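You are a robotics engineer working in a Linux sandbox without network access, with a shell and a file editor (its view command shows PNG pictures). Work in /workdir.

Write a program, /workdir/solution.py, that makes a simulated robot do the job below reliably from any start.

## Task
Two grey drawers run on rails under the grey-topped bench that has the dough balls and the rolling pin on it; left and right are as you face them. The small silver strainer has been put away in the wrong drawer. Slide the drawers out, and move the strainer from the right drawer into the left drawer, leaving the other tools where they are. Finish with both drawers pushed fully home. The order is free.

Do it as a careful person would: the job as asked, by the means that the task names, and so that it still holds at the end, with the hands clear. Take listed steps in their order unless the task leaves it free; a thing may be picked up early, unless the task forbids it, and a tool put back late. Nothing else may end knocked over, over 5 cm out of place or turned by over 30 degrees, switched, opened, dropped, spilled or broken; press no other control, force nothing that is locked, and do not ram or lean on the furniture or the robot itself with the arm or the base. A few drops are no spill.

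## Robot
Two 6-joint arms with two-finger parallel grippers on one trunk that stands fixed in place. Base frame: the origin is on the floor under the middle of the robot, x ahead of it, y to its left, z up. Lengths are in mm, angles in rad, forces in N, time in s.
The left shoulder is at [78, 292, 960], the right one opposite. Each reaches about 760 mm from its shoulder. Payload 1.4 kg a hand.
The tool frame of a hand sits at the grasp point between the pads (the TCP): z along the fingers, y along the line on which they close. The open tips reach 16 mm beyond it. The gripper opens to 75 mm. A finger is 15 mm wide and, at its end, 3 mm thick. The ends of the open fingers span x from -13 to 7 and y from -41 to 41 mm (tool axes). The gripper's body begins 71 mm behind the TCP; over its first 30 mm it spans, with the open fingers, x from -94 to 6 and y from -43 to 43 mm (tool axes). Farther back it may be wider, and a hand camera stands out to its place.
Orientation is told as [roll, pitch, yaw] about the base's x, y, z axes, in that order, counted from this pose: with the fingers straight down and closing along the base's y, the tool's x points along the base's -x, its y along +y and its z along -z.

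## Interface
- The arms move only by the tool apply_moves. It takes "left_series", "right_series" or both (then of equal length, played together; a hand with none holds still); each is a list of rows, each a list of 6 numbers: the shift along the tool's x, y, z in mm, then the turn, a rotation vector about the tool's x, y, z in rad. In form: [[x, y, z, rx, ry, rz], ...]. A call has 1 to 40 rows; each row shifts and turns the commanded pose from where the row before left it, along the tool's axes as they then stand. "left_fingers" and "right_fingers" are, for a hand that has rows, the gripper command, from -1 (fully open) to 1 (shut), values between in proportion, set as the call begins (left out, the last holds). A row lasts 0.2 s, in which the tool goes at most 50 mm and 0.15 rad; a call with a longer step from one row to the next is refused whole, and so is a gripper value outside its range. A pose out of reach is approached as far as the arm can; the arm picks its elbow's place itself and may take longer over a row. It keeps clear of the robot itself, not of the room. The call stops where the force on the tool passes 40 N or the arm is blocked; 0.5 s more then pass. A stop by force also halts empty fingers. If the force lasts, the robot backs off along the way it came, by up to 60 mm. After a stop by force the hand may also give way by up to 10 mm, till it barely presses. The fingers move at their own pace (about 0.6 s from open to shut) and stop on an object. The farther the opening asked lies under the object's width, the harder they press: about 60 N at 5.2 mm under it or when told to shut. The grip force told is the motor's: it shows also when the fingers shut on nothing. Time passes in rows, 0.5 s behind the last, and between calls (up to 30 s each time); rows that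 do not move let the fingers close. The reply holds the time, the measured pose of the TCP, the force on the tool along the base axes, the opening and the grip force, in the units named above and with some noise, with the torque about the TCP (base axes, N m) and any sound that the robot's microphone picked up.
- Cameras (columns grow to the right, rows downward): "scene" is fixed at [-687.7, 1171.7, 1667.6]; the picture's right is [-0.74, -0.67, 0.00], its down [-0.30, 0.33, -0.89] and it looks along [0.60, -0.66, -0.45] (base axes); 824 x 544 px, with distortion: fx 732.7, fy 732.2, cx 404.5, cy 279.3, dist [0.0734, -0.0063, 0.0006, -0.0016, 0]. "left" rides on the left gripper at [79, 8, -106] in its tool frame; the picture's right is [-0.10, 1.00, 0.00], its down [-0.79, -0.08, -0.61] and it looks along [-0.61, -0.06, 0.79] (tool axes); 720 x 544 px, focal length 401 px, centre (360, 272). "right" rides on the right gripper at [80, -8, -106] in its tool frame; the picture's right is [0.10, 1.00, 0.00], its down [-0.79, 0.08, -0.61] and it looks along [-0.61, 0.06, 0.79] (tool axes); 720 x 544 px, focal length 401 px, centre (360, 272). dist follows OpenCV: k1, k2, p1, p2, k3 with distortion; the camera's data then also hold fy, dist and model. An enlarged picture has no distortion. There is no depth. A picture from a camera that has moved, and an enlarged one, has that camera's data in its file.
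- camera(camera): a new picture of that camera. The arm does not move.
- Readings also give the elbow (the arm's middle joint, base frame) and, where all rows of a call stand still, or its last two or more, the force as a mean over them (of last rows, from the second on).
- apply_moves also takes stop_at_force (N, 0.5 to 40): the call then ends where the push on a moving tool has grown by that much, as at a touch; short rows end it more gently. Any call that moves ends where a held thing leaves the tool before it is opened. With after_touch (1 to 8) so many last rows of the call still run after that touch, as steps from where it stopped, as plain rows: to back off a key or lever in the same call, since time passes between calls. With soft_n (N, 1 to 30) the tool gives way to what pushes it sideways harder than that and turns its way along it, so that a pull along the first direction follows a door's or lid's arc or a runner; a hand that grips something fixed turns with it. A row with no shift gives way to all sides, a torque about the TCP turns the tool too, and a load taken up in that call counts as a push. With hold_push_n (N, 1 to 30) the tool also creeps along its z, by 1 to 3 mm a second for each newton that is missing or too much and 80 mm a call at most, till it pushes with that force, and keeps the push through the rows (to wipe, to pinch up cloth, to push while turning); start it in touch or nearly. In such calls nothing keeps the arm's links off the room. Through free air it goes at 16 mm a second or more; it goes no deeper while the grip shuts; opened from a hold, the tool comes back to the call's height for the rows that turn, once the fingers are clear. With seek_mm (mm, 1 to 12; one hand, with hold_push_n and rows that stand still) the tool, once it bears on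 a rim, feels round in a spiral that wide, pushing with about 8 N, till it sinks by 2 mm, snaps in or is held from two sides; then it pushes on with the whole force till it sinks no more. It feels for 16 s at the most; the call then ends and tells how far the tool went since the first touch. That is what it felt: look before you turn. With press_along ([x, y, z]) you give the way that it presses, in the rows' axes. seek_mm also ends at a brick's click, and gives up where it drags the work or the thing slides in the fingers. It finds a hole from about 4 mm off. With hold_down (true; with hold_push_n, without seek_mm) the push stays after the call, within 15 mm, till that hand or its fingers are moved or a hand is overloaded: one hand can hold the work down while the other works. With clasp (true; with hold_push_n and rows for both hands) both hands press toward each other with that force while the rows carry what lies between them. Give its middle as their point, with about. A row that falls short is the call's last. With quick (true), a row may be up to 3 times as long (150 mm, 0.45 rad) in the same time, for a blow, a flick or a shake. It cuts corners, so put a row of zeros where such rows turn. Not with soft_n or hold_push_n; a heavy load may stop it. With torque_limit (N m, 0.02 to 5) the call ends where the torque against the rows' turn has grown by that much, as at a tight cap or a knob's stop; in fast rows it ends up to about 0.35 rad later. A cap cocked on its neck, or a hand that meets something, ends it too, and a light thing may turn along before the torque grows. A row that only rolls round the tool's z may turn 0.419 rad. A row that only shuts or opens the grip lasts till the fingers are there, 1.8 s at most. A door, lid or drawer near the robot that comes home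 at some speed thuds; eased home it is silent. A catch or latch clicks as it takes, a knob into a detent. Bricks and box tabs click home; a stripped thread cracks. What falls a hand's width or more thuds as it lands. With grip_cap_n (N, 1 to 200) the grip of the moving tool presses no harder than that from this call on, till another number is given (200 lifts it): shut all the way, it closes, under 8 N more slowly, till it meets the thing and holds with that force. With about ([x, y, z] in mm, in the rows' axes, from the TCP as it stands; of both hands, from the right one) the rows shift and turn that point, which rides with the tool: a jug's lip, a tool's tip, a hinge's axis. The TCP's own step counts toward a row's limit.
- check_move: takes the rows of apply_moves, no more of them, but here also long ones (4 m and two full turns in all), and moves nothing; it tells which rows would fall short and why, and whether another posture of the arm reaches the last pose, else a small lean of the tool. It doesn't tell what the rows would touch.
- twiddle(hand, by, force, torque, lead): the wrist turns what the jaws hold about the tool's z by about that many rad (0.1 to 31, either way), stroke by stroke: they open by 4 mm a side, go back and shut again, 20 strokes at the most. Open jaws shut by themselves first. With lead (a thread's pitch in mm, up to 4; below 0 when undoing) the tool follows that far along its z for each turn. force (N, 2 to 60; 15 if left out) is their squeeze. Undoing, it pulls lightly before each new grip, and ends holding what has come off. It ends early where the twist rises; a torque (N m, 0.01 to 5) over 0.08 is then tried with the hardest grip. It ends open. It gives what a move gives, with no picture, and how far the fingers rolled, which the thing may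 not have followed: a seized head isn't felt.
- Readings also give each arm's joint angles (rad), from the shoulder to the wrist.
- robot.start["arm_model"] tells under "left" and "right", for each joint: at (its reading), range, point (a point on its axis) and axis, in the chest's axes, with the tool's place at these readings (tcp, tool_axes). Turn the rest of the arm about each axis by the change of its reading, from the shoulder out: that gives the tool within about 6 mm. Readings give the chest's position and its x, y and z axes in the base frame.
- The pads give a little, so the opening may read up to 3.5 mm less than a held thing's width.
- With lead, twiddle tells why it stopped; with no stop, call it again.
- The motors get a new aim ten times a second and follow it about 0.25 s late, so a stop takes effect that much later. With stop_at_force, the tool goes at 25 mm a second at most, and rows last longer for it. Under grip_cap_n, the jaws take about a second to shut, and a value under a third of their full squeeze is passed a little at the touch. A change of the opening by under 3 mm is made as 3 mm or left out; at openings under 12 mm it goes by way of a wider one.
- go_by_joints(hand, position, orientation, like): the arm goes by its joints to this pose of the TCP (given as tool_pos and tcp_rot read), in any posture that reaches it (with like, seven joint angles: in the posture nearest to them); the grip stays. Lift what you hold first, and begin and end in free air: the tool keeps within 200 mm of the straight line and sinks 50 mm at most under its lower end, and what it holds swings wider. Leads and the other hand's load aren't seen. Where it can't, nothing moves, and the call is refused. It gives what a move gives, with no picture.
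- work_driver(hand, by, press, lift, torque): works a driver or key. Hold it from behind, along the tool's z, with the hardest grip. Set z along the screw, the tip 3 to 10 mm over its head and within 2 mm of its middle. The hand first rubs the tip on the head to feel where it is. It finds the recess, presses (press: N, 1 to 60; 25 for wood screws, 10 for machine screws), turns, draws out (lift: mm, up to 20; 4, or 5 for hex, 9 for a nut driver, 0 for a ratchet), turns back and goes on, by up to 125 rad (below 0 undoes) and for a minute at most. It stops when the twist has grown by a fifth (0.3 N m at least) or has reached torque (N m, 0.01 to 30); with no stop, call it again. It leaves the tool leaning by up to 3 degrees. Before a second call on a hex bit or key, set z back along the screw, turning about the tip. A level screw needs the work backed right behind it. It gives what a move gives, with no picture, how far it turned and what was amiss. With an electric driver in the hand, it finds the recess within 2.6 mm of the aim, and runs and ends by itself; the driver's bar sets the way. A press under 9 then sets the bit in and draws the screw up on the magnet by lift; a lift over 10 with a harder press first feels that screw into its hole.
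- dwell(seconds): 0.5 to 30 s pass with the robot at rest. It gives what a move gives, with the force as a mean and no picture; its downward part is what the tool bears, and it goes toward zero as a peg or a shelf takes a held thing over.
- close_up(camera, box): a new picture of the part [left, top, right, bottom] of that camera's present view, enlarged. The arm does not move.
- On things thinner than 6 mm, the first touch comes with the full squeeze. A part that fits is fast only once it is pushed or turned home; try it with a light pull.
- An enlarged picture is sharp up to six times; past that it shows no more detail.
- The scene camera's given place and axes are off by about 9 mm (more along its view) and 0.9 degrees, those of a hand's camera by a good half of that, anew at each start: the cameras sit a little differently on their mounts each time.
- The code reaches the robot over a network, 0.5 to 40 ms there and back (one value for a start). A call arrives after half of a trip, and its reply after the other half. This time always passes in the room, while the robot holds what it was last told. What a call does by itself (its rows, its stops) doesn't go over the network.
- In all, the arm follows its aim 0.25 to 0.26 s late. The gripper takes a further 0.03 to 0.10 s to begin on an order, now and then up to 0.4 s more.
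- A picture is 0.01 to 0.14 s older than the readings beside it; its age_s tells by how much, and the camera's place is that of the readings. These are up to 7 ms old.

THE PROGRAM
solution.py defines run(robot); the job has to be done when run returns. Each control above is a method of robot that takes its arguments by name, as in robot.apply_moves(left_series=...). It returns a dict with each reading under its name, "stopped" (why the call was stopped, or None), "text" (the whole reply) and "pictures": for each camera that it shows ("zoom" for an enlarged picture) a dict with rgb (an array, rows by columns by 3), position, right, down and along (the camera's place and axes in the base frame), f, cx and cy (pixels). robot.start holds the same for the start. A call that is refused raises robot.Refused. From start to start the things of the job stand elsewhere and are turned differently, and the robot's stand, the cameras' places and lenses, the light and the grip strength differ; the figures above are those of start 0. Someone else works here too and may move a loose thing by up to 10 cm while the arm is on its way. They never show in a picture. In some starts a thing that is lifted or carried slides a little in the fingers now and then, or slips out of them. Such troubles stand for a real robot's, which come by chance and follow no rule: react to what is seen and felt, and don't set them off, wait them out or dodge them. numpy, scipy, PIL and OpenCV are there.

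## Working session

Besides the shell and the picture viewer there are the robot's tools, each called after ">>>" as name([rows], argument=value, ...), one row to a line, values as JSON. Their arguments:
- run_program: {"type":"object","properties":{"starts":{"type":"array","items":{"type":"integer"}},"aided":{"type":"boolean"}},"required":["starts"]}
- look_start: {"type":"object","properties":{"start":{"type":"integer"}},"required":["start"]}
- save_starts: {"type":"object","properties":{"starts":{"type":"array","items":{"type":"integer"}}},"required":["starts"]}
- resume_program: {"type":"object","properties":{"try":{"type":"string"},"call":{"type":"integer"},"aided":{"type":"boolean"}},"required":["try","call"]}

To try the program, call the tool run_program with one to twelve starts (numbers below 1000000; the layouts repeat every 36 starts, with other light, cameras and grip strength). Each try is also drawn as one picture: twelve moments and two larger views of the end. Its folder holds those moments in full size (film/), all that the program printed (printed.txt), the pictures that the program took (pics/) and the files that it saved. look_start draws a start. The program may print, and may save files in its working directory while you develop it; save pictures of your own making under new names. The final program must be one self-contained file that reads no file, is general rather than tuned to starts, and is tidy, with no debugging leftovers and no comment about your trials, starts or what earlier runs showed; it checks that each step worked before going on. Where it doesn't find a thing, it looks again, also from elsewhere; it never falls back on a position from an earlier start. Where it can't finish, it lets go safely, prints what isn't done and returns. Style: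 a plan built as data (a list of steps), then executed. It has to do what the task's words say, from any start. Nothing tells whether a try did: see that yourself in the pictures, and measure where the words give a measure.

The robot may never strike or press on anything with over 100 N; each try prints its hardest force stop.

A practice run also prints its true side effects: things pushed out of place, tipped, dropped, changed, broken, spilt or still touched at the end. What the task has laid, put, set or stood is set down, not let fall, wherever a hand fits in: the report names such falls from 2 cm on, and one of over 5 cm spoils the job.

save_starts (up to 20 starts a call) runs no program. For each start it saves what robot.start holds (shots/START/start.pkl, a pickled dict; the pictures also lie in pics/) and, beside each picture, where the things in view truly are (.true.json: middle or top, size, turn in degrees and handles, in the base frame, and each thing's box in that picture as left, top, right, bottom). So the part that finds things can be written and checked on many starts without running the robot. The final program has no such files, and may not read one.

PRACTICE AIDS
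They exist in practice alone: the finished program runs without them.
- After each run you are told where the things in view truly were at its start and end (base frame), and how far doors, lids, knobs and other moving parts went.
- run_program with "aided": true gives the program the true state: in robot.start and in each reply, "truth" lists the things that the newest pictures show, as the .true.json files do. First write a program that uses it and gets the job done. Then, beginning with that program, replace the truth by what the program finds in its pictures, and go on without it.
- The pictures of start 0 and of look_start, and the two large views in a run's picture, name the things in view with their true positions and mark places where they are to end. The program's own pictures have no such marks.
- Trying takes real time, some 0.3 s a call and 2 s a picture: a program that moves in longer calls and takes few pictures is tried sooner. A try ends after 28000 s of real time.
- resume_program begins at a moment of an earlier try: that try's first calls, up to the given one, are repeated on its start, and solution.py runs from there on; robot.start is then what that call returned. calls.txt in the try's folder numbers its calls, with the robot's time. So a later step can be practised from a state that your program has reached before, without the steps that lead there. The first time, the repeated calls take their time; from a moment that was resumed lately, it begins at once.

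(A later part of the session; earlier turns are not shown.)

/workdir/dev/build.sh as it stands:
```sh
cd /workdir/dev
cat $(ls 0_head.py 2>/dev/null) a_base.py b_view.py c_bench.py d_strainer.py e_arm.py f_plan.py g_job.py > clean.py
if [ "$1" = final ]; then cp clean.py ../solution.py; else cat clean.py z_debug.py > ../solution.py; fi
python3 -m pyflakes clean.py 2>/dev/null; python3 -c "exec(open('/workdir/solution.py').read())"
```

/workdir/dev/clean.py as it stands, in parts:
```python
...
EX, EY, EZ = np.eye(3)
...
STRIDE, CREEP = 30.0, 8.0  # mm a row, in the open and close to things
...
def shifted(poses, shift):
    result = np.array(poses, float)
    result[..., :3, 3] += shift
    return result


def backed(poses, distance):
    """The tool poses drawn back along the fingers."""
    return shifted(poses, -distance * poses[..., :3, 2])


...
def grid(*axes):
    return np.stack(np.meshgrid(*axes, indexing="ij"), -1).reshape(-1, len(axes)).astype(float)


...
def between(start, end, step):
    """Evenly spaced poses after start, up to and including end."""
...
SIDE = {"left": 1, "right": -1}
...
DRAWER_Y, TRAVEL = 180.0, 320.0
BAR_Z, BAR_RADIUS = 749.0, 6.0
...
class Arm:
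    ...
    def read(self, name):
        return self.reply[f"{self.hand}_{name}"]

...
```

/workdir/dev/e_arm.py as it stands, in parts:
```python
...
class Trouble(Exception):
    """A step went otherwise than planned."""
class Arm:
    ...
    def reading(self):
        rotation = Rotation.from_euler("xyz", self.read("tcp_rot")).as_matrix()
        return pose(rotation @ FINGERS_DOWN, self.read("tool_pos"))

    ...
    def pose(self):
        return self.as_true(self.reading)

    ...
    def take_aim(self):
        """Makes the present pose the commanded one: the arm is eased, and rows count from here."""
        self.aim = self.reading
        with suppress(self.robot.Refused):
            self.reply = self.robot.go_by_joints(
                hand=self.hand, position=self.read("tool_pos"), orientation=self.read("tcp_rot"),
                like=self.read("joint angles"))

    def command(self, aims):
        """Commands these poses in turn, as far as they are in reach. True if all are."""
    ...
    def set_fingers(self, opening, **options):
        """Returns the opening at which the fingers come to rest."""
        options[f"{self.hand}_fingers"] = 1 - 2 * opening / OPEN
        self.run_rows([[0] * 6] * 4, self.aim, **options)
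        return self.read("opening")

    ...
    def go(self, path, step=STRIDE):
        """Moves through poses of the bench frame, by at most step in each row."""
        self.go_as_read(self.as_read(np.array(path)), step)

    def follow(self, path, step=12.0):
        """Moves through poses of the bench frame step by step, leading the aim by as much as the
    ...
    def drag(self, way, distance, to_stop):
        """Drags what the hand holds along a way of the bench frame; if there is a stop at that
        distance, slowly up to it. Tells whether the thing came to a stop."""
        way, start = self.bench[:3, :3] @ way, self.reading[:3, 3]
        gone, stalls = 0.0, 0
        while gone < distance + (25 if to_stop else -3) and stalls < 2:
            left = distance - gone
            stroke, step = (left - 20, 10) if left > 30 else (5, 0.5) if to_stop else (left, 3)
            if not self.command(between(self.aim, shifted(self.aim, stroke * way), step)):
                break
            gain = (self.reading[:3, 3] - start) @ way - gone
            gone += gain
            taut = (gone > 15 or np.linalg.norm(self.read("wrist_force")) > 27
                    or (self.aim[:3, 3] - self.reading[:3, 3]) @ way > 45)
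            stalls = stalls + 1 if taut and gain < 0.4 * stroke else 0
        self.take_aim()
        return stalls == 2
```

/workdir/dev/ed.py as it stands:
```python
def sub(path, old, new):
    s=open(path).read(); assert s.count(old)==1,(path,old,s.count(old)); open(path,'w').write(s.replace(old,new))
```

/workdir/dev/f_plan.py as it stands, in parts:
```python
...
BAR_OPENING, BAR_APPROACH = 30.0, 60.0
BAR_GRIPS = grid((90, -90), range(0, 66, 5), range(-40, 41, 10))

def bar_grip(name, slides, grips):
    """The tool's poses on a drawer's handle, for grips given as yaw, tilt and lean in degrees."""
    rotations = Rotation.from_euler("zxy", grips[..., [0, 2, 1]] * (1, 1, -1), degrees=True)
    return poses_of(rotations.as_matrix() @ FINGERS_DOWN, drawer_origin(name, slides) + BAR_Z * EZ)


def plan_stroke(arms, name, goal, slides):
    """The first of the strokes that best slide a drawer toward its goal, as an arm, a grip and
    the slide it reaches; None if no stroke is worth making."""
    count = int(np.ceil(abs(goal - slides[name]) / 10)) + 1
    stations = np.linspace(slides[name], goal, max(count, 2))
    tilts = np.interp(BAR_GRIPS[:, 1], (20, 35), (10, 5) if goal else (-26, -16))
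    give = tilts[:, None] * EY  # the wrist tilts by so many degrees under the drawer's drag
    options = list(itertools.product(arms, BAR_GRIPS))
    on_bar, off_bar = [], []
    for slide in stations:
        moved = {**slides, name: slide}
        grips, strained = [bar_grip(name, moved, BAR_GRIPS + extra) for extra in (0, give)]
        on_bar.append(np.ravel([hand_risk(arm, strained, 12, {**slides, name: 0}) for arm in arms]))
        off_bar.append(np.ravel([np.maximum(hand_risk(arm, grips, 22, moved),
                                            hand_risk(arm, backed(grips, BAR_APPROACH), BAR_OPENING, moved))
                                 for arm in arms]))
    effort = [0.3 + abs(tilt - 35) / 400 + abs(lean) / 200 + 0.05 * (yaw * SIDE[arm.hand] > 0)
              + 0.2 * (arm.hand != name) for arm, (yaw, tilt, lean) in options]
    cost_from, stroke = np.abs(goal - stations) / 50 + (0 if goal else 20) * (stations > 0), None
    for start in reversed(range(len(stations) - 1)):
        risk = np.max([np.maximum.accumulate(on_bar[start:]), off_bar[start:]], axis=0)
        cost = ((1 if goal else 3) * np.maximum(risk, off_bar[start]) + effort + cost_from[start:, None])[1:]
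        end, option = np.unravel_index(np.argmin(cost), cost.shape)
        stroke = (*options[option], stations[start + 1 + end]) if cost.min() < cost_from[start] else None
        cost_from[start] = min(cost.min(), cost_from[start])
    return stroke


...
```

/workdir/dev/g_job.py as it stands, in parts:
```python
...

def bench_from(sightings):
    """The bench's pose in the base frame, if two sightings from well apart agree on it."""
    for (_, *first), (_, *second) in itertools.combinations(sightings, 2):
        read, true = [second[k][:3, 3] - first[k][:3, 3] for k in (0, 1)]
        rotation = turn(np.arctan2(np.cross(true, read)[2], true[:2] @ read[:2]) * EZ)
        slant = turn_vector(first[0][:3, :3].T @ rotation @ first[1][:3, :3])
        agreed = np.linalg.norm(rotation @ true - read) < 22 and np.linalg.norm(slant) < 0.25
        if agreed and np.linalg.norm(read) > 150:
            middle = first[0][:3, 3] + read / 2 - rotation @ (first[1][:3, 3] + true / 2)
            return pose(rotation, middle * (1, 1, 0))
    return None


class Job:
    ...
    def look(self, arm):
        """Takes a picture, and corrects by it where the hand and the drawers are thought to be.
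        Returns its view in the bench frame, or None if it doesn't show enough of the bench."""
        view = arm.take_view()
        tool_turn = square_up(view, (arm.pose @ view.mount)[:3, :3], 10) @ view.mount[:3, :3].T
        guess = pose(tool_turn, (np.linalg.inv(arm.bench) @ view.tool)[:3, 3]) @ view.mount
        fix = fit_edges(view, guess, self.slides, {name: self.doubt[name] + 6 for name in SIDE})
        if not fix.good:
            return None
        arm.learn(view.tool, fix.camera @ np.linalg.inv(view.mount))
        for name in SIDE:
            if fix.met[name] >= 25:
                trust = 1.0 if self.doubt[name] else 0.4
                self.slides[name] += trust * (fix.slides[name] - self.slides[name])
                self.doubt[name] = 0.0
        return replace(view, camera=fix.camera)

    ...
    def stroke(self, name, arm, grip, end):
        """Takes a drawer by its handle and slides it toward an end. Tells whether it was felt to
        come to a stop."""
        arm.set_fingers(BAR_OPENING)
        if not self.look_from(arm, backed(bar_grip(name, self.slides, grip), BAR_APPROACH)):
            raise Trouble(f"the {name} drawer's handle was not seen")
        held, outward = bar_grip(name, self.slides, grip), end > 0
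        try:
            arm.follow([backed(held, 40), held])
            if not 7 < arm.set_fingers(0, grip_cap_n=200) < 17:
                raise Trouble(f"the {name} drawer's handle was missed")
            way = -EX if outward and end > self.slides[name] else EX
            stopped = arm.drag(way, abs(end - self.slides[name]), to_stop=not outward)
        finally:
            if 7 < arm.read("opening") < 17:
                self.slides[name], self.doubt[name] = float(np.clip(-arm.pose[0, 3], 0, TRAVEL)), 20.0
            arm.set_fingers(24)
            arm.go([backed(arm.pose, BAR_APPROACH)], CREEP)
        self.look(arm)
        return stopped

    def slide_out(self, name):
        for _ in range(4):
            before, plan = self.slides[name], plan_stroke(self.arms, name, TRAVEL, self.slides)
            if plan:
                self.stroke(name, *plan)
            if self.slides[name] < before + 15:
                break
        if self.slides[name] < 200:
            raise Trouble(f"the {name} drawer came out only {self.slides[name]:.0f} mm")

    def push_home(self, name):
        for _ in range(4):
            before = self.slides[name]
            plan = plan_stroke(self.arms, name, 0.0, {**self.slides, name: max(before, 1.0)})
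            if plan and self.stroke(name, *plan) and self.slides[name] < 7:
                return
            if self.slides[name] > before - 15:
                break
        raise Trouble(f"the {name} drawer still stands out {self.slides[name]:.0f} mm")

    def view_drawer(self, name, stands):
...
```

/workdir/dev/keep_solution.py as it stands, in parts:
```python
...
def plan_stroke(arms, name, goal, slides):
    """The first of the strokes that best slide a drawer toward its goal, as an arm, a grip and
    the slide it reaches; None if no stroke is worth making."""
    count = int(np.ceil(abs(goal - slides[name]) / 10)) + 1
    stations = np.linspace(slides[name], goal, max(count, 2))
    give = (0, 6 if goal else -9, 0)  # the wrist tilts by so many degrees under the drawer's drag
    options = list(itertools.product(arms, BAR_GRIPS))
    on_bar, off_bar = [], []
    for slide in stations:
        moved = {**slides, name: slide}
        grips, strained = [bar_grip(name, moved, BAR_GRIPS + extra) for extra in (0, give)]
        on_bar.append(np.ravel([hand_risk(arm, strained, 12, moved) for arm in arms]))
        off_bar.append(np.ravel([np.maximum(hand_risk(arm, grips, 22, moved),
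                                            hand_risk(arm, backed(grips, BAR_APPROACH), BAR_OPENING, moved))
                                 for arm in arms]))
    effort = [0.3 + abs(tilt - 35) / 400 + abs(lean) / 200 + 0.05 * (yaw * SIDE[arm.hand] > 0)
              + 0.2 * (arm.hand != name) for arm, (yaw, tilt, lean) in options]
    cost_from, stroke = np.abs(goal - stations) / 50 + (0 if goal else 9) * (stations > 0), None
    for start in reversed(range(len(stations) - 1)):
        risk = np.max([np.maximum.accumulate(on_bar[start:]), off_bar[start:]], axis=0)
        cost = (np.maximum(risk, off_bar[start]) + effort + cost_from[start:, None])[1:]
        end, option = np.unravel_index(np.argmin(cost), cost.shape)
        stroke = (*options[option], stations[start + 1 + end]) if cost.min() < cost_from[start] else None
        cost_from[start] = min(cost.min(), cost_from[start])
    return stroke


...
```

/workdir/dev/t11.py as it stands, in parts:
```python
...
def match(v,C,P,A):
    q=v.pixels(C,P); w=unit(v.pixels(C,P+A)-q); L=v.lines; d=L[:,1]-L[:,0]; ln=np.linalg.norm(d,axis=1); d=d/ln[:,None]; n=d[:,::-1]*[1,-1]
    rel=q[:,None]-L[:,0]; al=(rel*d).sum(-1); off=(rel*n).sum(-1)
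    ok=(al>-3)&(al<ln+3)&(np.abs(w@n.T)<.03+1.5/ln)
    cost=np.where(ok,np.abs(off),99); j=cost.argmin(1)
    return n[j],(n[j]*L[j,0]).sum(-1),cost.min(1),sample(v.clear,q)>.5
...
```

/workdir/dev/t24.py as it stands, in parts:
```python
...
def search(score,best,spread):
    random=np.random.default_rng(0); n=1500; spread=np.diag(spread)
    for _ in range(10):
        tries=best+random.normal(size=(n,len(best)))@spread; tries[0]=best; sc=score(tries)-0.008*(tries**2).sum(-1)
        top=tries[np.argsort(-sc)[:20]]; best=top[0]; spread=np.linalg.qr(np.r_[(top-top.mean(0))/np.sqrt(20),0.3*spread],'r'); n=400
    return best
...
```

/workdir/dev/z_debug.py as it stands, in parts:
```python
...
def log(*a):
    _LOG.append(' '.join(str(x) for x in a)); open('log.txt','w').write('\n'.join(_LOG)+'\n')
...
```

```bash
cd /workdir && for r in runs/018_start* ; do echo $r; grep -E "STROKE (left|right) 0.0" $r/log.txt | sed 's/array//; s/\.[0-9]\{6,\}//' | cut -c1-70 | head -6 | tr '\n' ';' ; echo; done; echo; awk '/STROKE left 0.0/{f=1} f' runs/017_start80/log.txt | head -50 | cut -c1-230
```

```text
runs/018_start70
STROKE left 0.0 ('left', ([-90.,  20.,   0.]), 159) 0.8s;STROKE left 0.0 ('left', ([-90.,  55.,   0.]), 0.0) 0.5s;STROKE right 0.0 ('right', ([90., 20.,  0.]), 127) 0.8s;STROKE right 0.0 ('right', ([90., 55.,  0.]), 0.0) 0.3s;
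runs/018_start78
STROKE left 0.0 ('left', ([-90.,  15.,   0.]), 155) 1.0s;STROKE left 0.0 ('left', ([-90.,  55.,   0.]), 0.0) 0.5s;STROKE right 0.0 ('right', ([90., 15.,  0.]), 147) 0.9s;STROKE right 0.0 ('right', ([90., 50., 10.]), 0.0) 0.5s;STROKE right 0.0 ('right', ([-90.,  60.,   0.]), 0.0) 0.1s;STROKE right 0.0 ('right', ([ 90.,  65., -20.]), 0.0) 0.0s;
runs/018_start80
STROKE left 0.0 ('left', ([-90.,  20.,   0.]), 128) 0.8s;STROKE left 0.0 ('left', ([-90.,  55.,   0.]), 0.0) 0.4s;STROKE right 0.0 ('right', ([90., 25.,  0.]), 117) 0.9s;STROKE right 0.0 ('right', ([90., 60.,  0.]), 0.0) 0.4s;
runs/018_start87
STROKE left 0.0 ('left', ([-90.,  25.,  10.]), 126) 0.9s;STROKE left 0.0 ('left', ([-90.,  60.,   0.]), 0.0) 0.3s;STROKE left 0.0 ('left', ([90., 65.,  0.]), 0.0) 0.0s;STROKE left 0.0 ('left', ([-90.,  65., -30.]), 0.0) 0.0s;STROKE left 0.0 ('left', ([90., 60., 20.]), 0.0) 0.0s;
runs/018_start88
STROKE left 0.0 ('left', ([-90.,  10.,   0.]), 173) 0.8s;STROKE left 0.0 ('left', ([-90.,  40.,  10.]), 57) 0.5s;STROKE left 0.0 ('left', ([-90.,  55., -10.]), 0.0) 0.2s;STROKE left 0.0 ('left', ([90., 60., 10.]), 0.0) 0.1s;STROKE left 0.0 ('left', ([-90.,  65., -40.]), 0.0) 0.1s;
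runs/018_start89
STROKE left 0.0 ('left', ([-90.,  15.,   0.]), 145) 0.9s;STROKE left 0.0 ('left', ([-90.,  50., -10.]), 0.0) 0.4s;STROKE left 0.0 ('left', ([ 90.,  60., -10.]), 0.0) 0.1s;STROKE left 0.0 ('left', ([-90.,  60., -40.]), 0.0) 0.1s;STROKE right 0.0 ('right', ([90., 15.,  0.]), 146) 0.9s;STROKE right 0.0 ('right', ([90., 55.,  0.]), 0.0) 0.4s;
runs/018_start90
STROKE left 0.0 ('left', ([-90.,  25.,   0.]), 159) 0.9s;STROKE left 0.0 ('left', ([-90.,  65.,   0.]), 0.0) 0.5s;STROKE right 0.0 ('right', ([90., 20.,  0.]), 159) 0.8s;STROKE right 0.0 ('right', ([90., 55.,  0.]), 0.0) 0.4s;STROKE right 0.0 ('right', ([90., 55.,  0.]), 0.0) 0.0s;
runs/018_start91
STROKE left 0.0 ('left', ([-90.,  20.,   0.]), 158) 0.8s;STROKE left 0.0 ('left', ([-90.,  60.,   0.]), 0.0) 0.4s;STROKE right 0.0 ('right', ([90., 30.,  0.]), 108) 1.0s;STROKE right 0.0 ('right', ([90., 65.,  0.]), 0.0) 0.3s;STROKE right 0.0 ('right', ([-90.,  65., -10.]), 0.0) 0.3s;STROKE right 0.0 ('right', ([90., 60., 30.]), 0.0) 0.3s;
runs/018_start94
STROKE left 0.0 ('left', ([-90.,  15.,   0.]), 159) 0.9s;STROKE left 0.0 ('left', ([90., 35.,  0.]), 59) 0.5s;STROKE left 0.0 ('left', ([90., 50.,  0.]), 0.0) 0.2s;STROKE right 0.0 ('right', ([90., 10.,  0.]), 169) 1.0s;STROKE right 0.0 ('right', ([90., 55.,  0.]), 0.0) 0.6s;
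runs/018_start96
STROKE left 0.0 ('left', ([-90.,  10.,   0.]), 178) 0.9s;STROKE left 0.0 ('left', ([-90.,  35.,   0.]), 66) 0.5s;STROKE left 0.0 ('left', ([-90.,  60.,   0.]), 0.0) 0.2s;STROKE right 0.0 ('right', ([90., 15.,  0.]), 148) 0.9s;STROKE right 0.0 ('right', ([90., 50., 10.]), 0.0) 0.4s;
runs/018_start98
STROKE left 0.0 ('left', ([-90.,  15.,   0.]), 147) 0.8s;STROKE left 0.0 ('left', ([-90.,  35.,   0.]), 66) 0.5s;STROKE left 0.0 ('left', ([-90.,  55.,   0.]), 0.0) 0.2s;STROKE right 0.0 ('right', ([90., 15.,  0.]), 148) 0.7s;STROKE right 0.0 ('right', ([90., 35.,  0.]), 57) 0.5s;STROKE right 0.0 ('right', ([90., 60.,  0.]), 0.0) 0.2s;
runs/018_start99
STROKE left 0.0 ('left', ([-90.,  15.,   0.]), 159) 0.8s;STROKE left 0.0 ('left', ([-90.,  45.,  20.]), 47) 0.5s;STROKE left 0.0 ('left', ([-90.,  55.,   0.]), 0.0) 0.2s;STROKE right 0.0 ('right', ([90., 15., 10.]), 129) 0.8s;STROKE right 0.0 ('right', ([90., 50.,  0.]), 0.0) 0.5s;

STROKE left 0.0 ('left', array([-90.,  40.,  10.]), 0.0) 0.8s
  l 480.8 4 [-219.   122.6  949.8] lag [ 0.1  1.9 -3.8] [ 0.4  0.5 -0.1] F [ 4. -1.  1.] op 30.6 0.0
  l 481.5 0 [-219.2  123.1  949.2] lag [-0.2  0.5 -0.6] [0.1 0.1 0.1] F [ 1.  -0.1 -0.3] op 30.6 0.1
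  l 487.5 26 [-342.   170.   794.3] lag [0.7 0.4 0. ] [-0.5  0.   0.5] F [ 0.1  0.4 -0.3] op 30.6 0.0
LOOK 55 left good [58, 0, 43] 0.57 corr [ 3.8 -0.8  5.3] [-2.3  1.8  0.9] off [-3.9  0.1 -3.2] slides [306.3 318.4] [302.0, 317.7] [463.0, 149.0, 731.0] 139.0 16 [681.0, 781.0]
  l 488.6 2 [-334.   169.6  791. ] lag [ 1.6 -1.   1.7] [-0.2 -0.6 -0. ] F [-1.6 -3.1  2.6] op 30.6 0.0
  l 489.5 2 [-331.3  173.2  779.4] lag [ 1.5 -0.3  1.3] [ 0.1 -0.6 -0.1] F [-1.9 -0.6  3.3] op 30.6 0.1
  l 490.4 2 [-327.4  177.4  771.5] lag [-0.7  2.3  1.1] [ 0.5 -0.3 -0.1] F [-1.   0.4  2.2] op 30.6 0.0
  l 491.4 2 [-319.8  176.8  764.1] lag [-0.7  1.5  1.2] [ 0.2 -0.5  0. ] F [-2.6  0.5  2.2] op 30.6 0.1
  l 492.3 2 [-313.6  178.7  755.9] lag [-1.3  1.8  0.6] [ 0.3 -0.3  0. ] F [-0.9 -0.4  2.7] op 30.6 0.1
  l 493.2 2 [-305.9  179.9  749. ] lag [-0.6  1.5  0.8] [ 0.2 -0.5  0. ] F [-1.5  0.3  1.5] op 30.6 0.1
  follow miss [ 0.4 -0.1  0. ]
  l 494.7 4 [-304.3  179.3  749.6] lag [1.  0.9 1.4] [ 0.2 -0.5  0.2] F [-1.   1.   1.9] op 10.5 59.8
  l 501.0 29 [-45.8 190.7 749.5] lag [-26.6  12.6   1.3] [4.7 4.5 2.7] F [-19.5   3.4  11.3] op 10.5 59.6
  l 502.1 3 [-17.4 191.4 749.5] lag [-26.   13.4   1.3] [4.9 4.8 2.9] F [-20.3   2.6  11.4] op 10.5 59.9
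  l 504.9 11 [-12.9 191.4 749.8] lag [-26.5  13.3   1.6] [5.  4.9 3. ] F [-16.5   1.2   9.2] op 10.2 59.4
  l 507.6 11 [ -8.7 191.3 749.7] lag [-27.3  13.3   1.5] [5.1 5.  3. ] F [-16.8   0.7   9.3] op 10.2 60.2
  l 510.3 11 [ -3.3 191.5 749.8] lag [-26.9  13.4   1.6] [5.2 5.1 3.1] F [-16.6   1.5  10.2] op 10.2 59.8
  l 513.0 11 [  1.6 191.5 749.7] lag [-27.   13.5   1.5] [5.3 5.1 3.1] F [-16.5   2.5   9.9] op 10.2 60.3
  l 515.8 11 [  4.2 191.6 749.3] lag [-29.4  13.6   1.1] [5.4 5.7 3.2] F [-17.    1.7  10.4] op 10.2 60.0
  l 518.5 11 [  4.2 191.7 748.6] lag [-34.4  13.7   0.4] [5.8 6.8 3.2] F [-21.5   5.2   9.1] op 10.2 60.2 EXTRA ['the left forearm leant on something, up to 20 N']
  l 521.8 0 [ -1.1 190.9 750.7] lag [-0.4  0.1  0.3] [ 0.1  0.1 -0. ] F [-0.8 -0.4 -0.1] op 10.5 59.9 EXTRA ['the left forearm leant on something, up to 8 N', 'hardest press of base, trunk or arm so far: 101 N']
TROUBLE in run_rows the left arm was stopped: stopped in row 11 (left hand): the force on the tool passed its limit at 73 N (the readings are from after the stop); the commanded pose is now the measured one
TROUBLE in command the left arm was stopped: stopped in row 11 (left hand): the force on the tool passed its limit at 73 N (the readings are from after the stop); the commanded pose is now the measured one
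DRAG (array([1., 0., 0.]), np.float64(306.2745710013939)) {'to_stop': True} stopped True [ -1.1 190.9 750.7]
  l 523.3 4 [ -1.  190.6 750.7] lag [-0.3 -0.2  0.3] [ 0.1  0.1 -0. ] F [ 1.4 -0.9  0.1] op 24.5 0.1 EXTRA ['hardest press of base, trunk or arm so far: 101 N']
  l 525.6 9 [-30.8 173.2 791.5] lag [ 0.8  0.3 -7.7] [-0.2  0.5 -0.4] F [ 4.9 -0.9 -2.1] op 24.5 0.0 EXTRA ['hardest press of base, trunk or arm so far: 101 N']
LOOK 56 left good [43, 0, 22] 0.71 corr [-3.  -2.7 -5.8] [ 2.6 -1.8 -0.3] off [-0.9  2.8  2.5] slides [  8.1 318.4] [3.8, 317.7] [759.0, 148.0, 731.0] 140.0 16 [683.0, 780.0]
STROKE left 0.0 ('left', array([-90.,  45.,   0.]), 0.0) 0.1s
  l 527.4 4 [-34.5 170.9 785.8] lag [ 0.1  0.8 -7.7] [-0.3  0.6 -0.2] F [ 2.3  0.1 -2.2] op 30.3 0.1 EXTRA ['hardest press of base, trunk or arm so far: 101 N']
  l 528.1 0 [-34.8 171.9 784.6] lag [-0.3  1.  -1.2] [0.1 0.1 0.1] F [-1.1  0.  -1. ] op 30.3 0.1 EXTRA ['hardest press of base, trunk or arm so far: 101 N']
  l 530.3 6 [-53.1 178.9 783.8] lag [-2.6 -1.  -7.6] [0.4 1.1 0.1] F [ 2.9 -1.6 -1.1] op 30.3 0.0 EXTRA ['hardest press of base, trunk or arm so far: 101 N']
LOOK 57 left good [45, 0, 25] 0.62 corr [-6.3  5.5 -3.6] [-0.2 -0.1 -0.3] off [ 5.3 -2.8  6.1] slides [  9.4 318.4] [3.8, 317.7] [759.0, 148.0, 731.0] 140.0 16 [683.0, 780.0]
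  l 531.4 2 [-44.2 181.5 793.5] lag [ 1.8 -1.8  7.1] [-0.3 -1.2  0.3] F [-4.8  1.2  2.5] op 30.3 0.0 EXTRA ['hardest press of base, trunk or arm so far: 101 N']
  l 532.5 3 [-39.  180.6 779.1] lag [-1.2 -0.9  3. ] [ 0.1 -0.5  0.2] F [-5.7  1.7  3.6] op 30.3 0.1 EXTRA ['hardest press of base, trunk or arm so far: 101 N']
  l 533.4 2 [-31.  180.1 772.6] lag [-1.  -1.   4.6] [-0.  -0.7  0.2] F [-4.6  0.7  2.1] op 30.3 0.0 EXTRA ['hardest press of base, trunk or arm so far: 101 N']
  l 534.3 2 [-23.1 180.6 763.8] lag [-0.4 -0.4  4.3] [-0.  -0.7  0.2] F [-7.6  1.6  3.4] op 30.3 0.1 EXTRA ['hardest press of base, trunk or arm so far: 101 N']
  l 535.2 2 [-16.5 179.6 757.5] lag [-0.7 -1.1  5.5] [-0.  -0.9  0.2] F [-4.4  0.9  3. ] op 30.3 0.0 EXTRA ['hardest press of base, trunk or arm so far: 101 N']
  l 536.2 2 [ -8.5 179.5 750. ] lag [ 0.2 -1.5  5.9] [-0.  -1.   0.3] F [-4.1  0.8  2.7] op 30.3 0.1 EXTRA ['hardest press of base, trunk or arm so far: 101 N']
  follow miss [ 0.9 -0.5  1. ]
  l 537.7 4 [ -9.4 179.3 747.9] lag [-0.7 -1.7  3.8] [-0.2 -0.1  0.3] F [-3.4  0.7  2.3] op 10.5 59.7 EXTRA ['hardest press of base, trunk or arm so far: 101 N']
  l 540.4 11 [ -9.1 179.4 747.4] lag [-5.4 -1.5  3.3] [-0.2  0.6  0.4] F [-8.   1.3  4.2] op 10.5 60.0 EXTRA ['hardest press of base, trunk or arm so far: 101 N']
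  l 543.1 11 [ -9.  179.6 747.1] lag [-10.3  -1.2   3. ] [-0.1  1.3  0.4] F [-12.4   2.2   6.5] op 10.5 60.0 EXTRA ['hardest press of base, trunk or arm so far: 101 N']
  l 545.9 11 [ -7.7 180.  746.3] lag [-13.9  -0.8   2.2] [0.2 2.5 0.6] F [-16.2   1.2   8.9] op 10.5 60.1 EXTRA ['hardest press of base, trunk or arm so far: 101 N']
  l 548.6 11 [ -5.2 179.9 746.4] lag [-16.4  -0.8   2.3] [0.3 2.8 0.7] F [-15.9   1.4   8.6] op 10.5 59.9 EXTRA ['hardest press of base, trunk or arm so far: 101 N']
  l 551.3 11 [ -4.6 180.2 745.3] lag [-20.8  -0.5   1.2] [0.5 4.1 0.9] F [-19.9   0.9  11.7] op 10.5 59.5 EXTRA ['hardest press of base, trunk or arm so far: 101 N']
  l 554.0 11 [ -4.4 180.3 744.7] lag [-25.6  -0.3   0.6] [0.8 5.3 1.1] F [-21.6   1.1  13.8] op 10.5 59.9 EXTRA ['hardest press of base, trunk or arm so far: 101 N']
  l 556.8 11 [ -4.2 180.2 744. ] lag [-30.4  -0.3  -0.1] [1.  6.3 1.3] F [-23.2   1.6  15.5] op 10.5 60.2 EXTRA ['hardest press of base, trunk or arm so far: 101 N']
  l 559.5 11 [ -4.1 180.4 743.4] lag [-35.3  -0.1  -0.7] [1.4 7.6 1.6] F [-23.9   1.1  16.8] op 10.5 59.9 EXTRA ['hardest press of base, trunk or arm so far: 101 N']
  l 562.2 11 [ -4.  180.8 742.6] lag [-40.2   0.4  -1.5] [1.7 8.6 2. ] F [-26.2   0.6  17. ] op 10.5 59.5 EXTRA ['hardest press of base, trunk or arm so far: 101 N']
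```

```bash
cd /workdir && cat > dev/t40.py <<'E'
import re,glob,sys,collections
import numpy as np
S=collections.defaultdict(list)
for f in sorted(glob.glob('runs/01[3-9]_start*/log.txt')+glob.glob('runs/0[2-9]*_start*/log.txt')):
    L=open(f).read().split('\n'); cur=None
    for l in L:
        m=re.match(r"STROKE (\w+) ([\d.]+) \('(\w+)', array\(\[(.*?)\]\)",l)
        if m:
            y,t,le=[float(x) for x in m[4].split(',')]
            flip=y*(1 if m[3]=='left' else -1)>0
            cur=(m[1],flip,t,le); after=False; continue
        if l.startswith(('TRANSFER','STRAINER')) or (l.startswith('STROKE') and 'None' in l): cur=None
        if l.startswith('DRAG'): after=True
        if cur and l.startswith('LOOK'):
            m=re.search(r"(good|BAD) \[(.*?)\] ([\d.]+).*slides \[(.*?)\] \[(.*?)\]",l)
            k=0 if cur[0]=='left' else 1
            try: e=float(m[4].split()[k])-float(m[5].split(',')[k])
            except Exception: e=np.nan
            S[cur[1],cur[2],after].append((m[1]=='good',e,float(m[3]),int(m[2].split(',')[k])))
            if after: cur=None
for k in sorted(S):
    a=np.array(S[k],float); g=a[a[:,0]>0]
    print(k,len(a),'good',len(g),'err mean %.1f sd %.1f max %.1f'%(np.nanmean(g[:,1]),np.nanstd(g[:,1]),np.nanmax(np.abs(g[:,1]))) if len(g) else '', 'share %.2f met %.0f'%(a[:,2].mean(),a[:,3].mean()))
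E
python3 dev/t40.py 2>/dev/null; cat dev/t35.py
```

```text
(False, 5.0, False) 3 good 3 err mean 2.0 sd 0.6 max 2.6 share 0.74 met 43
(False, 5.0, True) 3 good 3 err mean 0.8 sd 1.8 max 2.2 share 0.76 met 45
(False, 10.0, False) 24 good 23 err mean 1.3 sd 4.0 max 13.5 share 0.70 met 46
(False, 10.0, True) 21 good 20 err mean 1.4 sd 4.5 max 12.1 share 0.75 met 49
(False, 15.0, False) 16 good 15 err mean 2.7 sd 2.1 max 7.2 share 0.68 met 51
(False, 15.0, True) 14 good 12 err mean 3.1 sd 1.7 max 7.2 share 0.85 met 49
(False, 20.0, False) 11 good 11 err mean 1.7 sd 3.2 max 6.7 share 0.70 met 52
(False, 20.0, True) 11 good 10 err mean 1.0 sd 6.2 max 11.9 share 0.81 met 46
(False, 25.0, False) 9 good 9 err mean 1.4 sd 2.2 max 4.4 share 0.69 met 51
(False, 25.0, True) 9 good 9 err mean -0.7 sd 3.6 max 7.6 share 0.72 met 51
(False, 30.0, False) 23 good 23 err mean 0.5 sd 2.2 max 8.8 share 0.71 met 53
(False, 30.0, True) 23 good 23 err mean 3.6 sd 4.0 max 10.2 share 0.70 met 56
(False, 35.0, False) 19 good 18 err mean 0.0 sd 2.3 max 7.2 share 0.69 met 55
(False, 35.0, True) 18 good 17 err mean 1.9 sd 6.0 max 13.5 share 0.67 met 58
(False, 40.0, False) 13 good 13 err mean 0.5 sd 1.4 max 4.3 share 0.70 met 54
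(False, 40.0, True) 13 good 12 err mean 1.0 sd 5.3 max 15.1 share 0.67 met 59
(False, 45.0, False) 33 good 32 err mean 1.2 sd 2.0 max 6.1 share 0.69 met 54
(False, 45.0, True) 32 good 32 err mean -0.1 sd 3.7 max 16.4 share 0.72 met 54
(False, 50.0, False) 7 good 6 err mean 2.4 sd 2.1 max 5.1 share 0.63 met 52
(False, 50.0, True) 4 good 3 err mean 1.2 sd 2.9 max 5.0 share 0.59 met 48
(False, 55.0, False) 12 good 12 err mean 4.6 sd 3.7 max 11.4 share 0.67 met 54
(False, 55.0, True) 11 good 10 err mean -0.3 sd 4.7 max 9.7 share 0.59 met 51
(False, 60.0, False) 7 good 7 err mean -1.0 sd 7.1 max 15.8 share 0.60 met 51
(False, 60.0, True) 5 good 4 err mean -1.6 sd 2.7 max 4.6 share 0.57 met 52
(False, 65.0, False) 7 good 3 err mean 2.4 sd 3.1 max 5.2 share 0.46 met 48
(False, 65.0, True) 2 good 2 err mean -12.9 sd 6.8 max 19.6 share 0.57 met 49
(True, 35.0, False) 1 good 1 err mean 4.8 sd 0.0 max 4.8 share 0.70 met 48
(True, 35.0, True) 1 good 0  share 0.46 met 45
(True, 50.0, False) 1 good 1 err mean -1.6 sd 0.0 max 1.6 share 0.72 met 62
(True, 50.0, True) 1 good 1 err mean -30.6 sd 0.0 max 30.6 share 0.63 met 46
(True, 60.0, False) 8 good 3 err mean -6.5 sd 5.1 max 13.7 share 0.48 met 38
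(True, 65.0, False) 4 good 0  share 0.38 met 31
exec(open('t18.py').read().split("if __name__")[0])
def gaps(arm,n,g,sl):
    P=bar_grip(n,sl,np.array(g,float))[None]; m,c,r=arm_shape(arm.hand,arm.as_read(P)); c=place(np.linalg.inv(arm.bench),c)
    sp=gripper_spheres(12); return '%.0f/%.0f/%.2f'%((box_gap(c,room_boxes(sl))-r).min(),(box_gap(place(P,sp[:,:3]),room_boxes(sl))-sp[:,3]).min(),m[0])
seen=set()
for s in range(36):
    B=bench(s); key=tuple(B[:2,3].round())
    if key in seen: continue
    seen.add(key); arms=mkarms(B); sl=dict(SHUT); line=f'{s} {B[:2,3].round()}'
    for n,goal in (('right',320),('left',320),('left',0),('right',0)):
        line+=f' | {n[0]}:'
        for k in range(4):
            if abs(sl[n]-goal)<1: break
            p=plan_stroke(arms,n,goal,sl)
            if p is None: line+=' none'; break
            sl[n]=p[2]; line+=f' {p[0].hand[0]}{p[1][1]:.0f},{p[1][2]:.0f}>{p[2]:.0f}'
            if not goal: line+='('+gaps(p[0],n,p[1]-(0,np.interp(p[1][1],(20,35),(26,16)),0),sl)+')'
    print(line,flush=True)
```

```bash
cd /workdir && for s in 78 89 99; do echo == $s; grep -B7 -A7 -m1 "TROUBLE in run_rows" runs/018_start$s/log.txt | cut -c1-210; done
```

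```text
== 78
  r 418.6 2 [ -18.1 -178.9  750. ] lag [-10.3   0.1   2.4] [-1.3  0.9 -0. ] F [-15.   -2.8  11.3] op 11.8 57.0
  r 421.1 10 [ -13.2 -179.3  750.1] lag [-10.4  -0.3   2.5] [-1.4  1.  -0.1] F [-14.6  -2.   10.4] op 11.8 57.0
  r 423.7 10 [  -8.3 -179.1  750. ] lag [-10.5  -0.1   2.4] [-1.4  1.1 -0.1] F [-15.9  -1.8  10.7] op 11.8 57.0
  r 426.2 10 [  -3.3 -179.3  749.9] lag [-10.5  -0.2   2.3] [-1.4  1.1 -0.1] F [-18.1  -3.1  12.1] op 11.8 56.9
  r 428.8 10 [   1.  -179.3  749.9] lag [-11.2  -0.2   2.3] [-1.4  1.3  0. ] F [-19.9  -3.   13. ] op 11.8 56.6
  r 431.3 10 [   1.4 -179.5  749.4] lag [-15.8  -0.4   1.8] [-1.6  1.8 -0. ] F [-26.9  -4.7  17.7] op 11.8 57.0
  r 434.2 0 [   0.5 -178.2  751.1] lag [-0.2  0.5  0.3] [-0.   0.   0.1] F [-0.2  0.8 -0.1] op 11.6 56.4
TROUBLE in run_rows the right arm was stopped: stopped in row 9 (right hand): the force on the tool passed its limit at 40 N (the readings are from after the stop); the commanded pose is now the measured one
TROUBLE in command the right arm was stopped: stopped in row 9 (right hand): the force on the tool passed its limit at 40 N (the readings are from after the stop); the commanded pose is now the measured one
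TROUBLE in drag the right arm was stopped: stopped in row 9 (right hand): the force on the tool passed its limit at 40 N (the readings are from after the stop); the commanded pose is now the measured one
  r 435.8 4 [   0.6 -178.4  751. ] lag [-0.1  0.3  0.2] [ 0.1  0.  -0.1] F [-0.4 -0.2  0.6] op 23.6 0.0
  r 438.1 9 [ -42.9 -187.7  785.2] lag [-0.  -0.8 -6.2] [-0.3  0.6  0.4] F [ 3.7  0.3 -2.9] op 23.6 0.1
STROKE right 0.0 ('right', array([-90.,  60.,   0.]), 0.0) 0.1s
  r 439.5 4 [ -43.6 -187.   785.4] lag [-0.7 -0.1 -6. ] [-0.2  0.6  0.2] F [ 2.1  0.  -2.9] op 29.6 0.1
  r 440.2 0 [ -43.4 -188.   784.9] lag [ 0.2 -1.  -0.5] [-0.1 -0.  -0. ] F [-1.8 -0.8  2.2] op 29.6 0.0
== 89
  l 334.5 10 [-24.3 181.5 749.8] lag [-9.5  1.5  2. ] [0.6 1.  0.5] F [-12.2   3.2   8.1] op 11.5 57.3
  l 337.3 11 [-18.8 181.7 749.6] lag [-9.   1.7  1.8] [0.6 1.  0.5] F [-12.2   1.7   9.2] op 11.5 56.6
  l 340.0 11 [-12.2 181.6 749.7] lag [-7.4  1.6  1.9] [0.7 1.1 0.6] F [-11.9   1.9  10.1] op 11.5 57.1
  l 342.8 11 [ -6.8 181.9 749.8] lag [-7.   1.9  2. ] [0.8 0.9 0.6] F [-12.5   2.    8.6] op 11.5 57.5
  l 345.5 11 [ -1.7 181.8 749.8] lag [-6.9  1.8  2. ] [0.7 1.1 0.6] F [-14.7   2.4   9.3] op 11.5 57.3 EXTRA ['heard: thud']
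  l 348.2 11 [ -1.5 182.1 749.1] lag [-11.7   2.1   1.3] [0.9 1.7 0.6] F [-24.2   3.6  16.9] op 11.5 57.0
  l 352.0 0 [ -2.3 181.3 750.4] lag [-0.4 -0.3  0.2] [-0.  -0.1  0. ] F [ 0.  -1.5  0.1] op 11.3 57.0
TROUBLE in run_rows the left arm was stopped: stopped in row 11 (left hand): the force on the tool passed its limit at 41 N (the readings are from after the stop); the commanded pose is now the measured one
TROUBLE in command the left arm was stopped: stopped in row 11 (left hand): the force on the tool passed its limit at 41 N (the readings are from after the stop); the commanded pose is now the measured one
TROUBLE in drag the left arm was stopped: stopped in row 11 (left hand): the force on the tool passed its limit at 41 N (the readings are from after the stop); the commanded pose is now the measured one
  l 353.6 4 [ -2.4 181.  750.4] lag [-0.5 -0.6  0.2] [-0.  -0.2 -0.1] F [-0.3  0.3 -0.1] op 24.4 0.1
  l 355.9 9 [-44.1 189.8 785.2] lag [ 1.8  0.3 -5.7] [ 0.2  0.6 -0.3] F [ 2.9 -1.2 -3.3] op 24.4 0.0
STROKE left 0.0 ('left', array([ 90.,  60., -10.]), 0.0) 0.1s
  l 357.3 4 [-44.3 189.6 785.2] lag [ 1.6  0.1 -5.7] [ 0.2  0.6 -0.2] F [ 2.4 -0.1 -3.4] op 30.4 0.1
  l 358.0 0 [-44.8 190.4 784.1] lag [-0.5  0.8 -1.1] [0.  0.1 0.1] F [-1.2  0.6  2.2] op 30.4 0.1
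== 99
  l 328.6 9 [-256.7  186.9  742.3] lag [-75.4   5.6  -5.1] [-0.  16.2  0.6] F [-19.   -5.9  25.3] op 11.1 52.0
  l 330.8 8 [-190.   187.6  741.7] lag [-85.3   6.4  -5.7] [ 0.2 18.   0.3] F [-19.5   1.3  19.2] op 10.9 52.1
  l 333.3 10 [-159.2  187.8  741.6] lag [-84.3   6.6  -5.8] [ 0.4 18.   0.3] F [-20.2   2.7  17.3] op 10.9 52.3
  l 334.1 0 [-162.4  185.4  742.3] lag [-3.2 -2.4  0.7] [-0.6  0.6 -0.1] F [ 3.5 -1.4  0.1] op 10.9 51.9
DRAG (array([1., 0., 0.]), np.float64(100.17096370918938)) {'to_stop': False} stopped False [-162.4  185.4  742.3]
  l 335.6 4 [-164.3  185.8  742.3] lag [-5.1 -2.   0.7] [-0.5  1.  -0.3] F [-6.7  0.9  3.9] op 22.7 0.1
  l 338.8 0 [-165.7  184.7  741.8] lag [ 0.  -0.4 -0.3] [0. 0. 0.] F [ 0.2 -0.6  0.3] op 23.9 0.0
TROUBLE in run_rows the left arm was stopped: stopped in row 9 (left hand): the force on the tool passed its limit at 40 N (the readings are from after the stop); the commanded pose is now the measured one
TROUBLE in command the left arm was stopped: stopped in row 9 (left hand): the force on the tool passed its limit at 40 N (the readings are from after the stop); the commanded pose is now the measured one
STROKE left 0.0 ('left', array([-90.,  45.,  20.]), 47.755695497528535) 0.5s
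  l 340.6 4 [-167.2  184.8  741.8] lag [-1.5 -0.3 -0.3] [ 0.   0.2 -0.1] F [-3.9  0.7  1.6] op 29.1 0.1
  l 341.3 0 [-167.7  184.6  741.9] lag [-0.5 -0.2  0.1] [-0.   0.  -0.1] F [-1.9  0.2  1. ] op 29.5 0.0
  l 345.3 16 [-202.5  159.7  792.3] lag [-0.3  0.2  3.5] [ 0.3 -0.4  0.1] F [-2.3  3.1  4.2] op 30.0 0.0
LOOK 37 left good [67, 0, 55] 0.74 corr [1.1 2.3 0.2] [-0.7  0.2  1.2] off [-1.3 -3.   0.5] slides [159.2 259.8] [157.0, 258.9] [550.0, 292.0, 720.0] 179.0 9 [692.0, 749.0]
  l 346.4 2 [-194.4  165.4  782.8] lag [-1.   1.5  2.3] [ 0.4 -0.3  0.1] F [-1.7  1.5  1.1] op 30.0 0.0
```

```bash
cd /workdir && cat > dev/t41.py <<'E'
import re,glob,sys,collections
import numpy as np
R=[]
for f in sorted(glob.glob('runs/01[5-9]_start*/log.txt')+glob.glob('runs/0[2-9]*_start*/log.txt')):
    L=open(f).read().split('\n'); cur=None; x=None
    for l in L:
        m=re.match(r"STROKE (\w+) ([\d.]+) \('(\w+)', array\(\[(.*?)\]\), ([\d.]+)",l)
        if m: cur=(m[1],float(m[2]),float(m[4].split(',')[1]),float(m[5])); x=None; continue
        if l.startswith('DRAG'): x=-float(re.search(r"\[\s*(-?[\d.]+)[^\[]*$",l)[1])
        if x is not None and l.startswith('LOOK'):
            m=re.search(r"(good|BAD) \[(.*?)\] ([\d.]+).*slides \[(.*?)\] \[(.*?)\]",l)
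            k=0 if cur[0]=='left' else 1
            try: t=float(m[5].split(',')[k]); R.append((cur[1]>0,cur[3]==0,cur[2],np.clip(x,0,320)-t,float(m[4].split()[k])-t,t,m[1]=='good'))
            except Exception: pass
            x=None
R=np.array(R,float)
for n,s in (('pull',R[:,0]>0),('push',(R[:,0]==0)&(R[:,1]==0)),('home',R[:,1]>0)):
    a=R[s]; print(n,len(a),'arm %.1f +- %.1f [%.1f %.1f]'%(a[:,3].mean(),a[:,3].std(),a[:,3].min(),a[:,3].max()),'look %.1f +- %.1f [%.1f %.1f]'%(a[:,4].mean(),a[:,4].std(),a[:,4].min(),a[:,4].max()))
print(np.sort(R[R[:,1]>0][:,5]))
print(np.sort(R[R[:,1]>0][:,4]).round(1))
E
python3 dev/t41.py
```

```text
pull 76 arm 0.9 +- 3.9 [-14.2 10.1] look 1.3 +- 5.2 [-15.1 10.4]
push 47 arm 0.2 +- 3.3 [-9.4 8.5] look 2.5 +- 3.7 [-9.9 11.6]
home 45 arm 1.0 +- 1.8 [-2.7 7.9] look -1.3 +- 6.6 [-30.6 9.7]
[0.  0.  0.  0.  0.  0.  0.  0.  0.  0.  0.  0.  0.  0.  0.  0.  0.  0.
 0.  0.  0.  0.  0.  0.  0.  0.  0.  0.  0.  0.  0.  0.  0.  0.  0.  0.
 0.  0.  0.  0.  0.1 0.1 0.1 0.1 3.8]
[-30.6 -19.6 -16.4  -8.1  -6.1  -5.1  -4.6  -4.3  -3.7  -3.6  -3.6  -3.6
  -3.3  -1.    0.    0.    0.1   0.2   0.2   0.2   0.3   0.7   1.    1.1
   1.2   1.2   1.2   1.3   1.3   1.4   1.4   1.5   1.5   1.6   1.7   1.8
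   1.8   1.9   2.    2.2   2.6   3.6   4.3   5.    9.7]
```

```bash
cd /workdir/dev && cat > /tmp/e1.py <<'E'
from ed import sub
sub('e_arm.py','''        gone, stalls = 0.0, 0
        while gone < distance + (25 if to_stop else -3) and stalls < 2:
            left = distance - gone
            stroke, step = (left - 20, 10) if left > 30 else (5, 0.5) if to_stop else (left, 3)
            if not self.command(between(self.aim, shifted(self.aim, stroke * way), step)):
                break
            gain = (self.reading[:3, 3] - start) @ way - gone
            gone += gain
            taut = (gone > 15 or np.linalg.norm(self.read("wrist_force")) > 27
                    or (self.aim[:3, 3] - self.reading[:3, 3]) @ way > 45)
            stalls = stalls + 1 if taut and gain < 0.4 * stroke else 0
        self.take_aim()
        return stalls == 2''','''        gone, stalls, stopped = 0.0, 0, False
        while gone < distance + (25 if to_stop else -3) and not stopped:
            left = distance - gone
            stroke, step = (left - 20, 10) if left > 30 else (3, 0.5) if to_stop else (left, 3)
            if not self.command(between(self.aim, shifted(self.aim, stroke * way), step)):
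                break
            gain = (self.reading[:3, 3] - start) @ way - gone
            gone += gain
            force, lag = np.linalg.norm(self.read("wrist_force")), self.aim[:3, 3] - self.reading[:3, 3]
            taut = gone > 15 or force > 27 or lag @ way > 45
            stalls = stalls + 1 if taut and gain < 0.4 * stroke else 0
            stopped = stalls >= (1 if to_stop and force > 29 else 3 if to_stop else 2)
        self.take_aim()
        return stopped''')
sub('f_plan.py','BAR_GRIPS = grid((90, -90), range(0, 66, 5), range(-40, 41, 10))','BAR_GRIPS = grid((90, -90), range(0, 56, 5), range(-40, 41, 10))')
sub('f_plan.py','''    effort = [0.3 + abs(tilt - 35) / 400 + abs(lean) / 200 + 0.05 * (yaw * SIDE[arm.hand] > 0)
              + 0.2 * (arm.hand != name) for arm, (yaw, tilt, lean) in options]''','''    effort = [0.3 + np.interp(tilt, (0, 15, 25, 45, 55), (0.1 if goal else 0.8, 0.05 if goal else 0.2, 0, 0, 0.15))
              + abs(lean) / 150 + 0.3 * (yaw * SIDE[arm.hand] > 0) + 0.2 * (arm.hand != name)
              for arm, (yaw, tilt, lean) in options]''')
sub('f_plan.py','cost = ((1 if goal else 3) * np.maximum(risk, off_bar[start]) + effort','cost = (np.maximum(risk, off_bar[start]) + effort')
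sub('g_job.py','trust = 1.0 if self.doubt[name] else 0.4','trust = 1.0 if self.doubt[name] > 5 else 0.4')
sub('g_job.py','''        held, outward = bar_grip(name, self.slides, grip), end > 0
        try:
            arm.follow([backed(held, 40), held])
            if not 7 < arm.set_fingers(0, grip_cap_n=200) < 17:
                raise Trouble(f"the {name} drawer's handle was missed")
            way = -EX if outward and end > self.slides[name] else EX
            stopped = arm.drag(way, abs(end - self.slides[name]), to_stop=not outward)
        finally:
            if 7 < arm.read("opening") < 17:
                self.slides[name], self.doubt[name] = float(np.clip(-arm.pose[0, 3], 0, TRAVEL)), 20.0
            arm.set_fingers(24)
            arm.go([backed(arm.pose, BAR_APPROACH)], CREEP)
        self.look(arm)
        return stopped

    def slide_out(self, name):
        for _ in range(4):
            before, plan = self.slides[name], plan_stroke(self.arms, name, TRAVEL, self.slides)
            if plan:
                self.stroke(name, *plan)
            if self.slides[name] < before + 15:
                break
        if self.slides[name] < 200:
            raise Trouble(f"the {name} drawer came out only {self.slides[name]:.0f} mm")

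    def push_home(self, name):
        for _ in range(4):
            before = self.slides[name]
            plan = plan_stroke(self.arms, name, 0.0, {**self.slides, name: max(before, 1.0)})
            if plan and self.stroke(name, *plan) and self.slides[name] < 7:
                return
            if self.slides[name] > before - 15:
                break
        raise Trouble(f"the {name} drawer still stands out {self.slides[name]:.0f} mm")
''','''        on_bar, gripped = bar_grip(name, self.slides, grip), False
        try:
            arm.follow([backed(on_bar, 40), on_bar])
            gripped = holds_bar(arm.set_fingers(0, grip_cap_n=200))
            if not gripped:
                raise Trouble(f"the {name} drawer's handle was missed")
            way = -EX if end > max(self.slides[name], 0) else EX
            stopped = arm.drag(way, abs(end - self.slides[name]), to_stop=end == 0)
        finally:
            if gripped:
                self.slides[name] = float(np.clip(-arm.pose[0, 3], 0, TRAVEL))
                self.doubt[name] = 3.0 if holds_bar(arm.read("opening")) else 50.0
            arm.set_fingers(24)
            unbent = pose(on_bar[:3, :3], arm.pose[:3, 3])
            arm.go([unbent, backed(unbent, BAR_APPROACH)], CREEP)
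        self.look(arm)
        return stopped

    def slide(self, name, goal):
        """Slides a drawer toward a goal, stroke by stroke. Tells whether it was felt to stop."""
        for _ in range(4):
            plan = plan_stroke(self.arms, name, goal, {**self.slides, name: max(self.slides[name], 1.0)})
            if plan is None:
                return False
            if self.stroke(name, *plan):
                return True
        return False

    def slide_out(self, name):
        self.slide(name, TRAVEL)
        if self.slides[name] < 200:
            raise Trouble(f"the {name} drawer came out only {self.slides[name]:.0f} mm")

    def push_home(self, name):
        if not self.slide(name, 0.0) or self.slides[name] > 7:
            raise Trouble(f"the {name} drawer is not surely home")
''')
sub('g_job.py','''def bench_from(sightings):''','''def holds_bar(opening):
    return abs(opening - 2 * BAR_RADIUS) < 5


def bench_from(sightings):''')
E
PYTHONPATH=. python3 /tmp/e1.py && sh build.sh && OMP_NUM_THREADS=1 python3 t35.py
```

```text
0 [572.  50.] | r: r45,0>110 r10,0>320 | l: l45,0>80 l10,0>320 | l: l15,0>170(41/-3/0.70) l50,0>0(18/16/0.70) | r: r15,0>140(16/-3/0.50) r55,0>0(29/20/0.87)
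1 [622.   0.] | r: r35,0>310 none | l: l35,0>310 none | l: l25,0>110(27/9/0.64) l55,0>0(28/20/0.75) | r: r25,0>110(27/9/0.64) r55,0>0(28/20/0.75)
2 [582. 369.] | r: l45,-30>320 | l: l45,0>80 l15,10>250 none | l: l20,10>130(24/-11/0.78) l50,0>0(19/16/0.92) | r: l50,-40>0(40/17/0.52)
4 [522.  50.] | r: r45,0>110 r10,0>270 none | l: l45,0>110 l5,0>280 none | l: l10,0>170(27/-7/0.71) l30,0>80(25/16/0.79) l55,0>0(28/20/0.72) | r: r15,0>150(28/-3/0.68) r50,0>0(20/16/0.93)
5 [622. 100.] | r: r35,0>310 none | l: l45,0>70 l20,10>320 | l: l25,10>120(28/-4/0.69) l55,0>0(28/20/0.59) | r: r25,0>130(50/9/0.37) r55,0>0(30/20/0.50)
6 [572.   0.] | r: r45,0>100 r10,0>320 | l: l45,0>100 l10,0>320 | l: l15,0>150(23/-3/0.60) l55,0>0(29/20/0.78) | r: r15,0>150(23/-3/0.60) r55,0>0(29/20/0.78)
7 [622.  50.] | r: r35,0>310 none | l: l45,0>60 l25,10>320 | l: l25,0>110(25/9/0.73) l55,0>0(28/20/0.67) | r: r25,0>150(67/9/0.75) r55,0>0(29/20/0.74)
12 [522. 100.] | r: r45,0>120 r10,0>270 none | l: l40,0>100 l5,0>280 none | l: l10,0>170(25/-7/0.66) l35,10>60(21/14/0.73) l55,0>0(28/20/0.62) | r: r15,0>140(22/-3/0.57) r50,10>0(30/16/0.95)
18 [672. -50.] | r: r35,0>320 | l: l40,0>320 | l: l25,0>270(69/9/0.93) l55,0>0(29/20/0.29) | r: r25,0>150(61/9/0.69) r55,0>0(28/20/0.61)
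```

```bash
cd /workdir && grep -h "Trying to" runs/01[5-8]_start*/printed.txt | sed 's/stopped in row.*//; s/[0-9]\+ mm/N mm/' | sort | uniq -c | sort -rn; grep -l "was missed" runs/01[5-8]_start*/printed.txt
```

```text
      8 Trying to push the left drawer home: the left arm was stopped: 
      3 Trying to push the right drawer home: the right drawer's handle was not seen
      3 Trying to push the left drawer home: the left drawer's handle was not seen
      3 Trying to move the strainer into the left drawer: the left arm was stopped: 
      2 Trying to push the right drawer home: the right arm was stopped: 
      2 Trying to move the strainer into the left drawer: the strainer is no longer where it was seen
      1 Trying to slide the left drawer out: the left drawer's handle was missed
      1 Trying to slide the left drawer out: the left drawer came out only N mm
      1 Trying to push the right drawer home: the right drawer's handle was missed
      1 Trying to move the strainer into the left drawer: the strainer was missed
runs/017_start80/printed.txt
runs/018_start91/printed.txt
runs/018_start99/printed.txt
```

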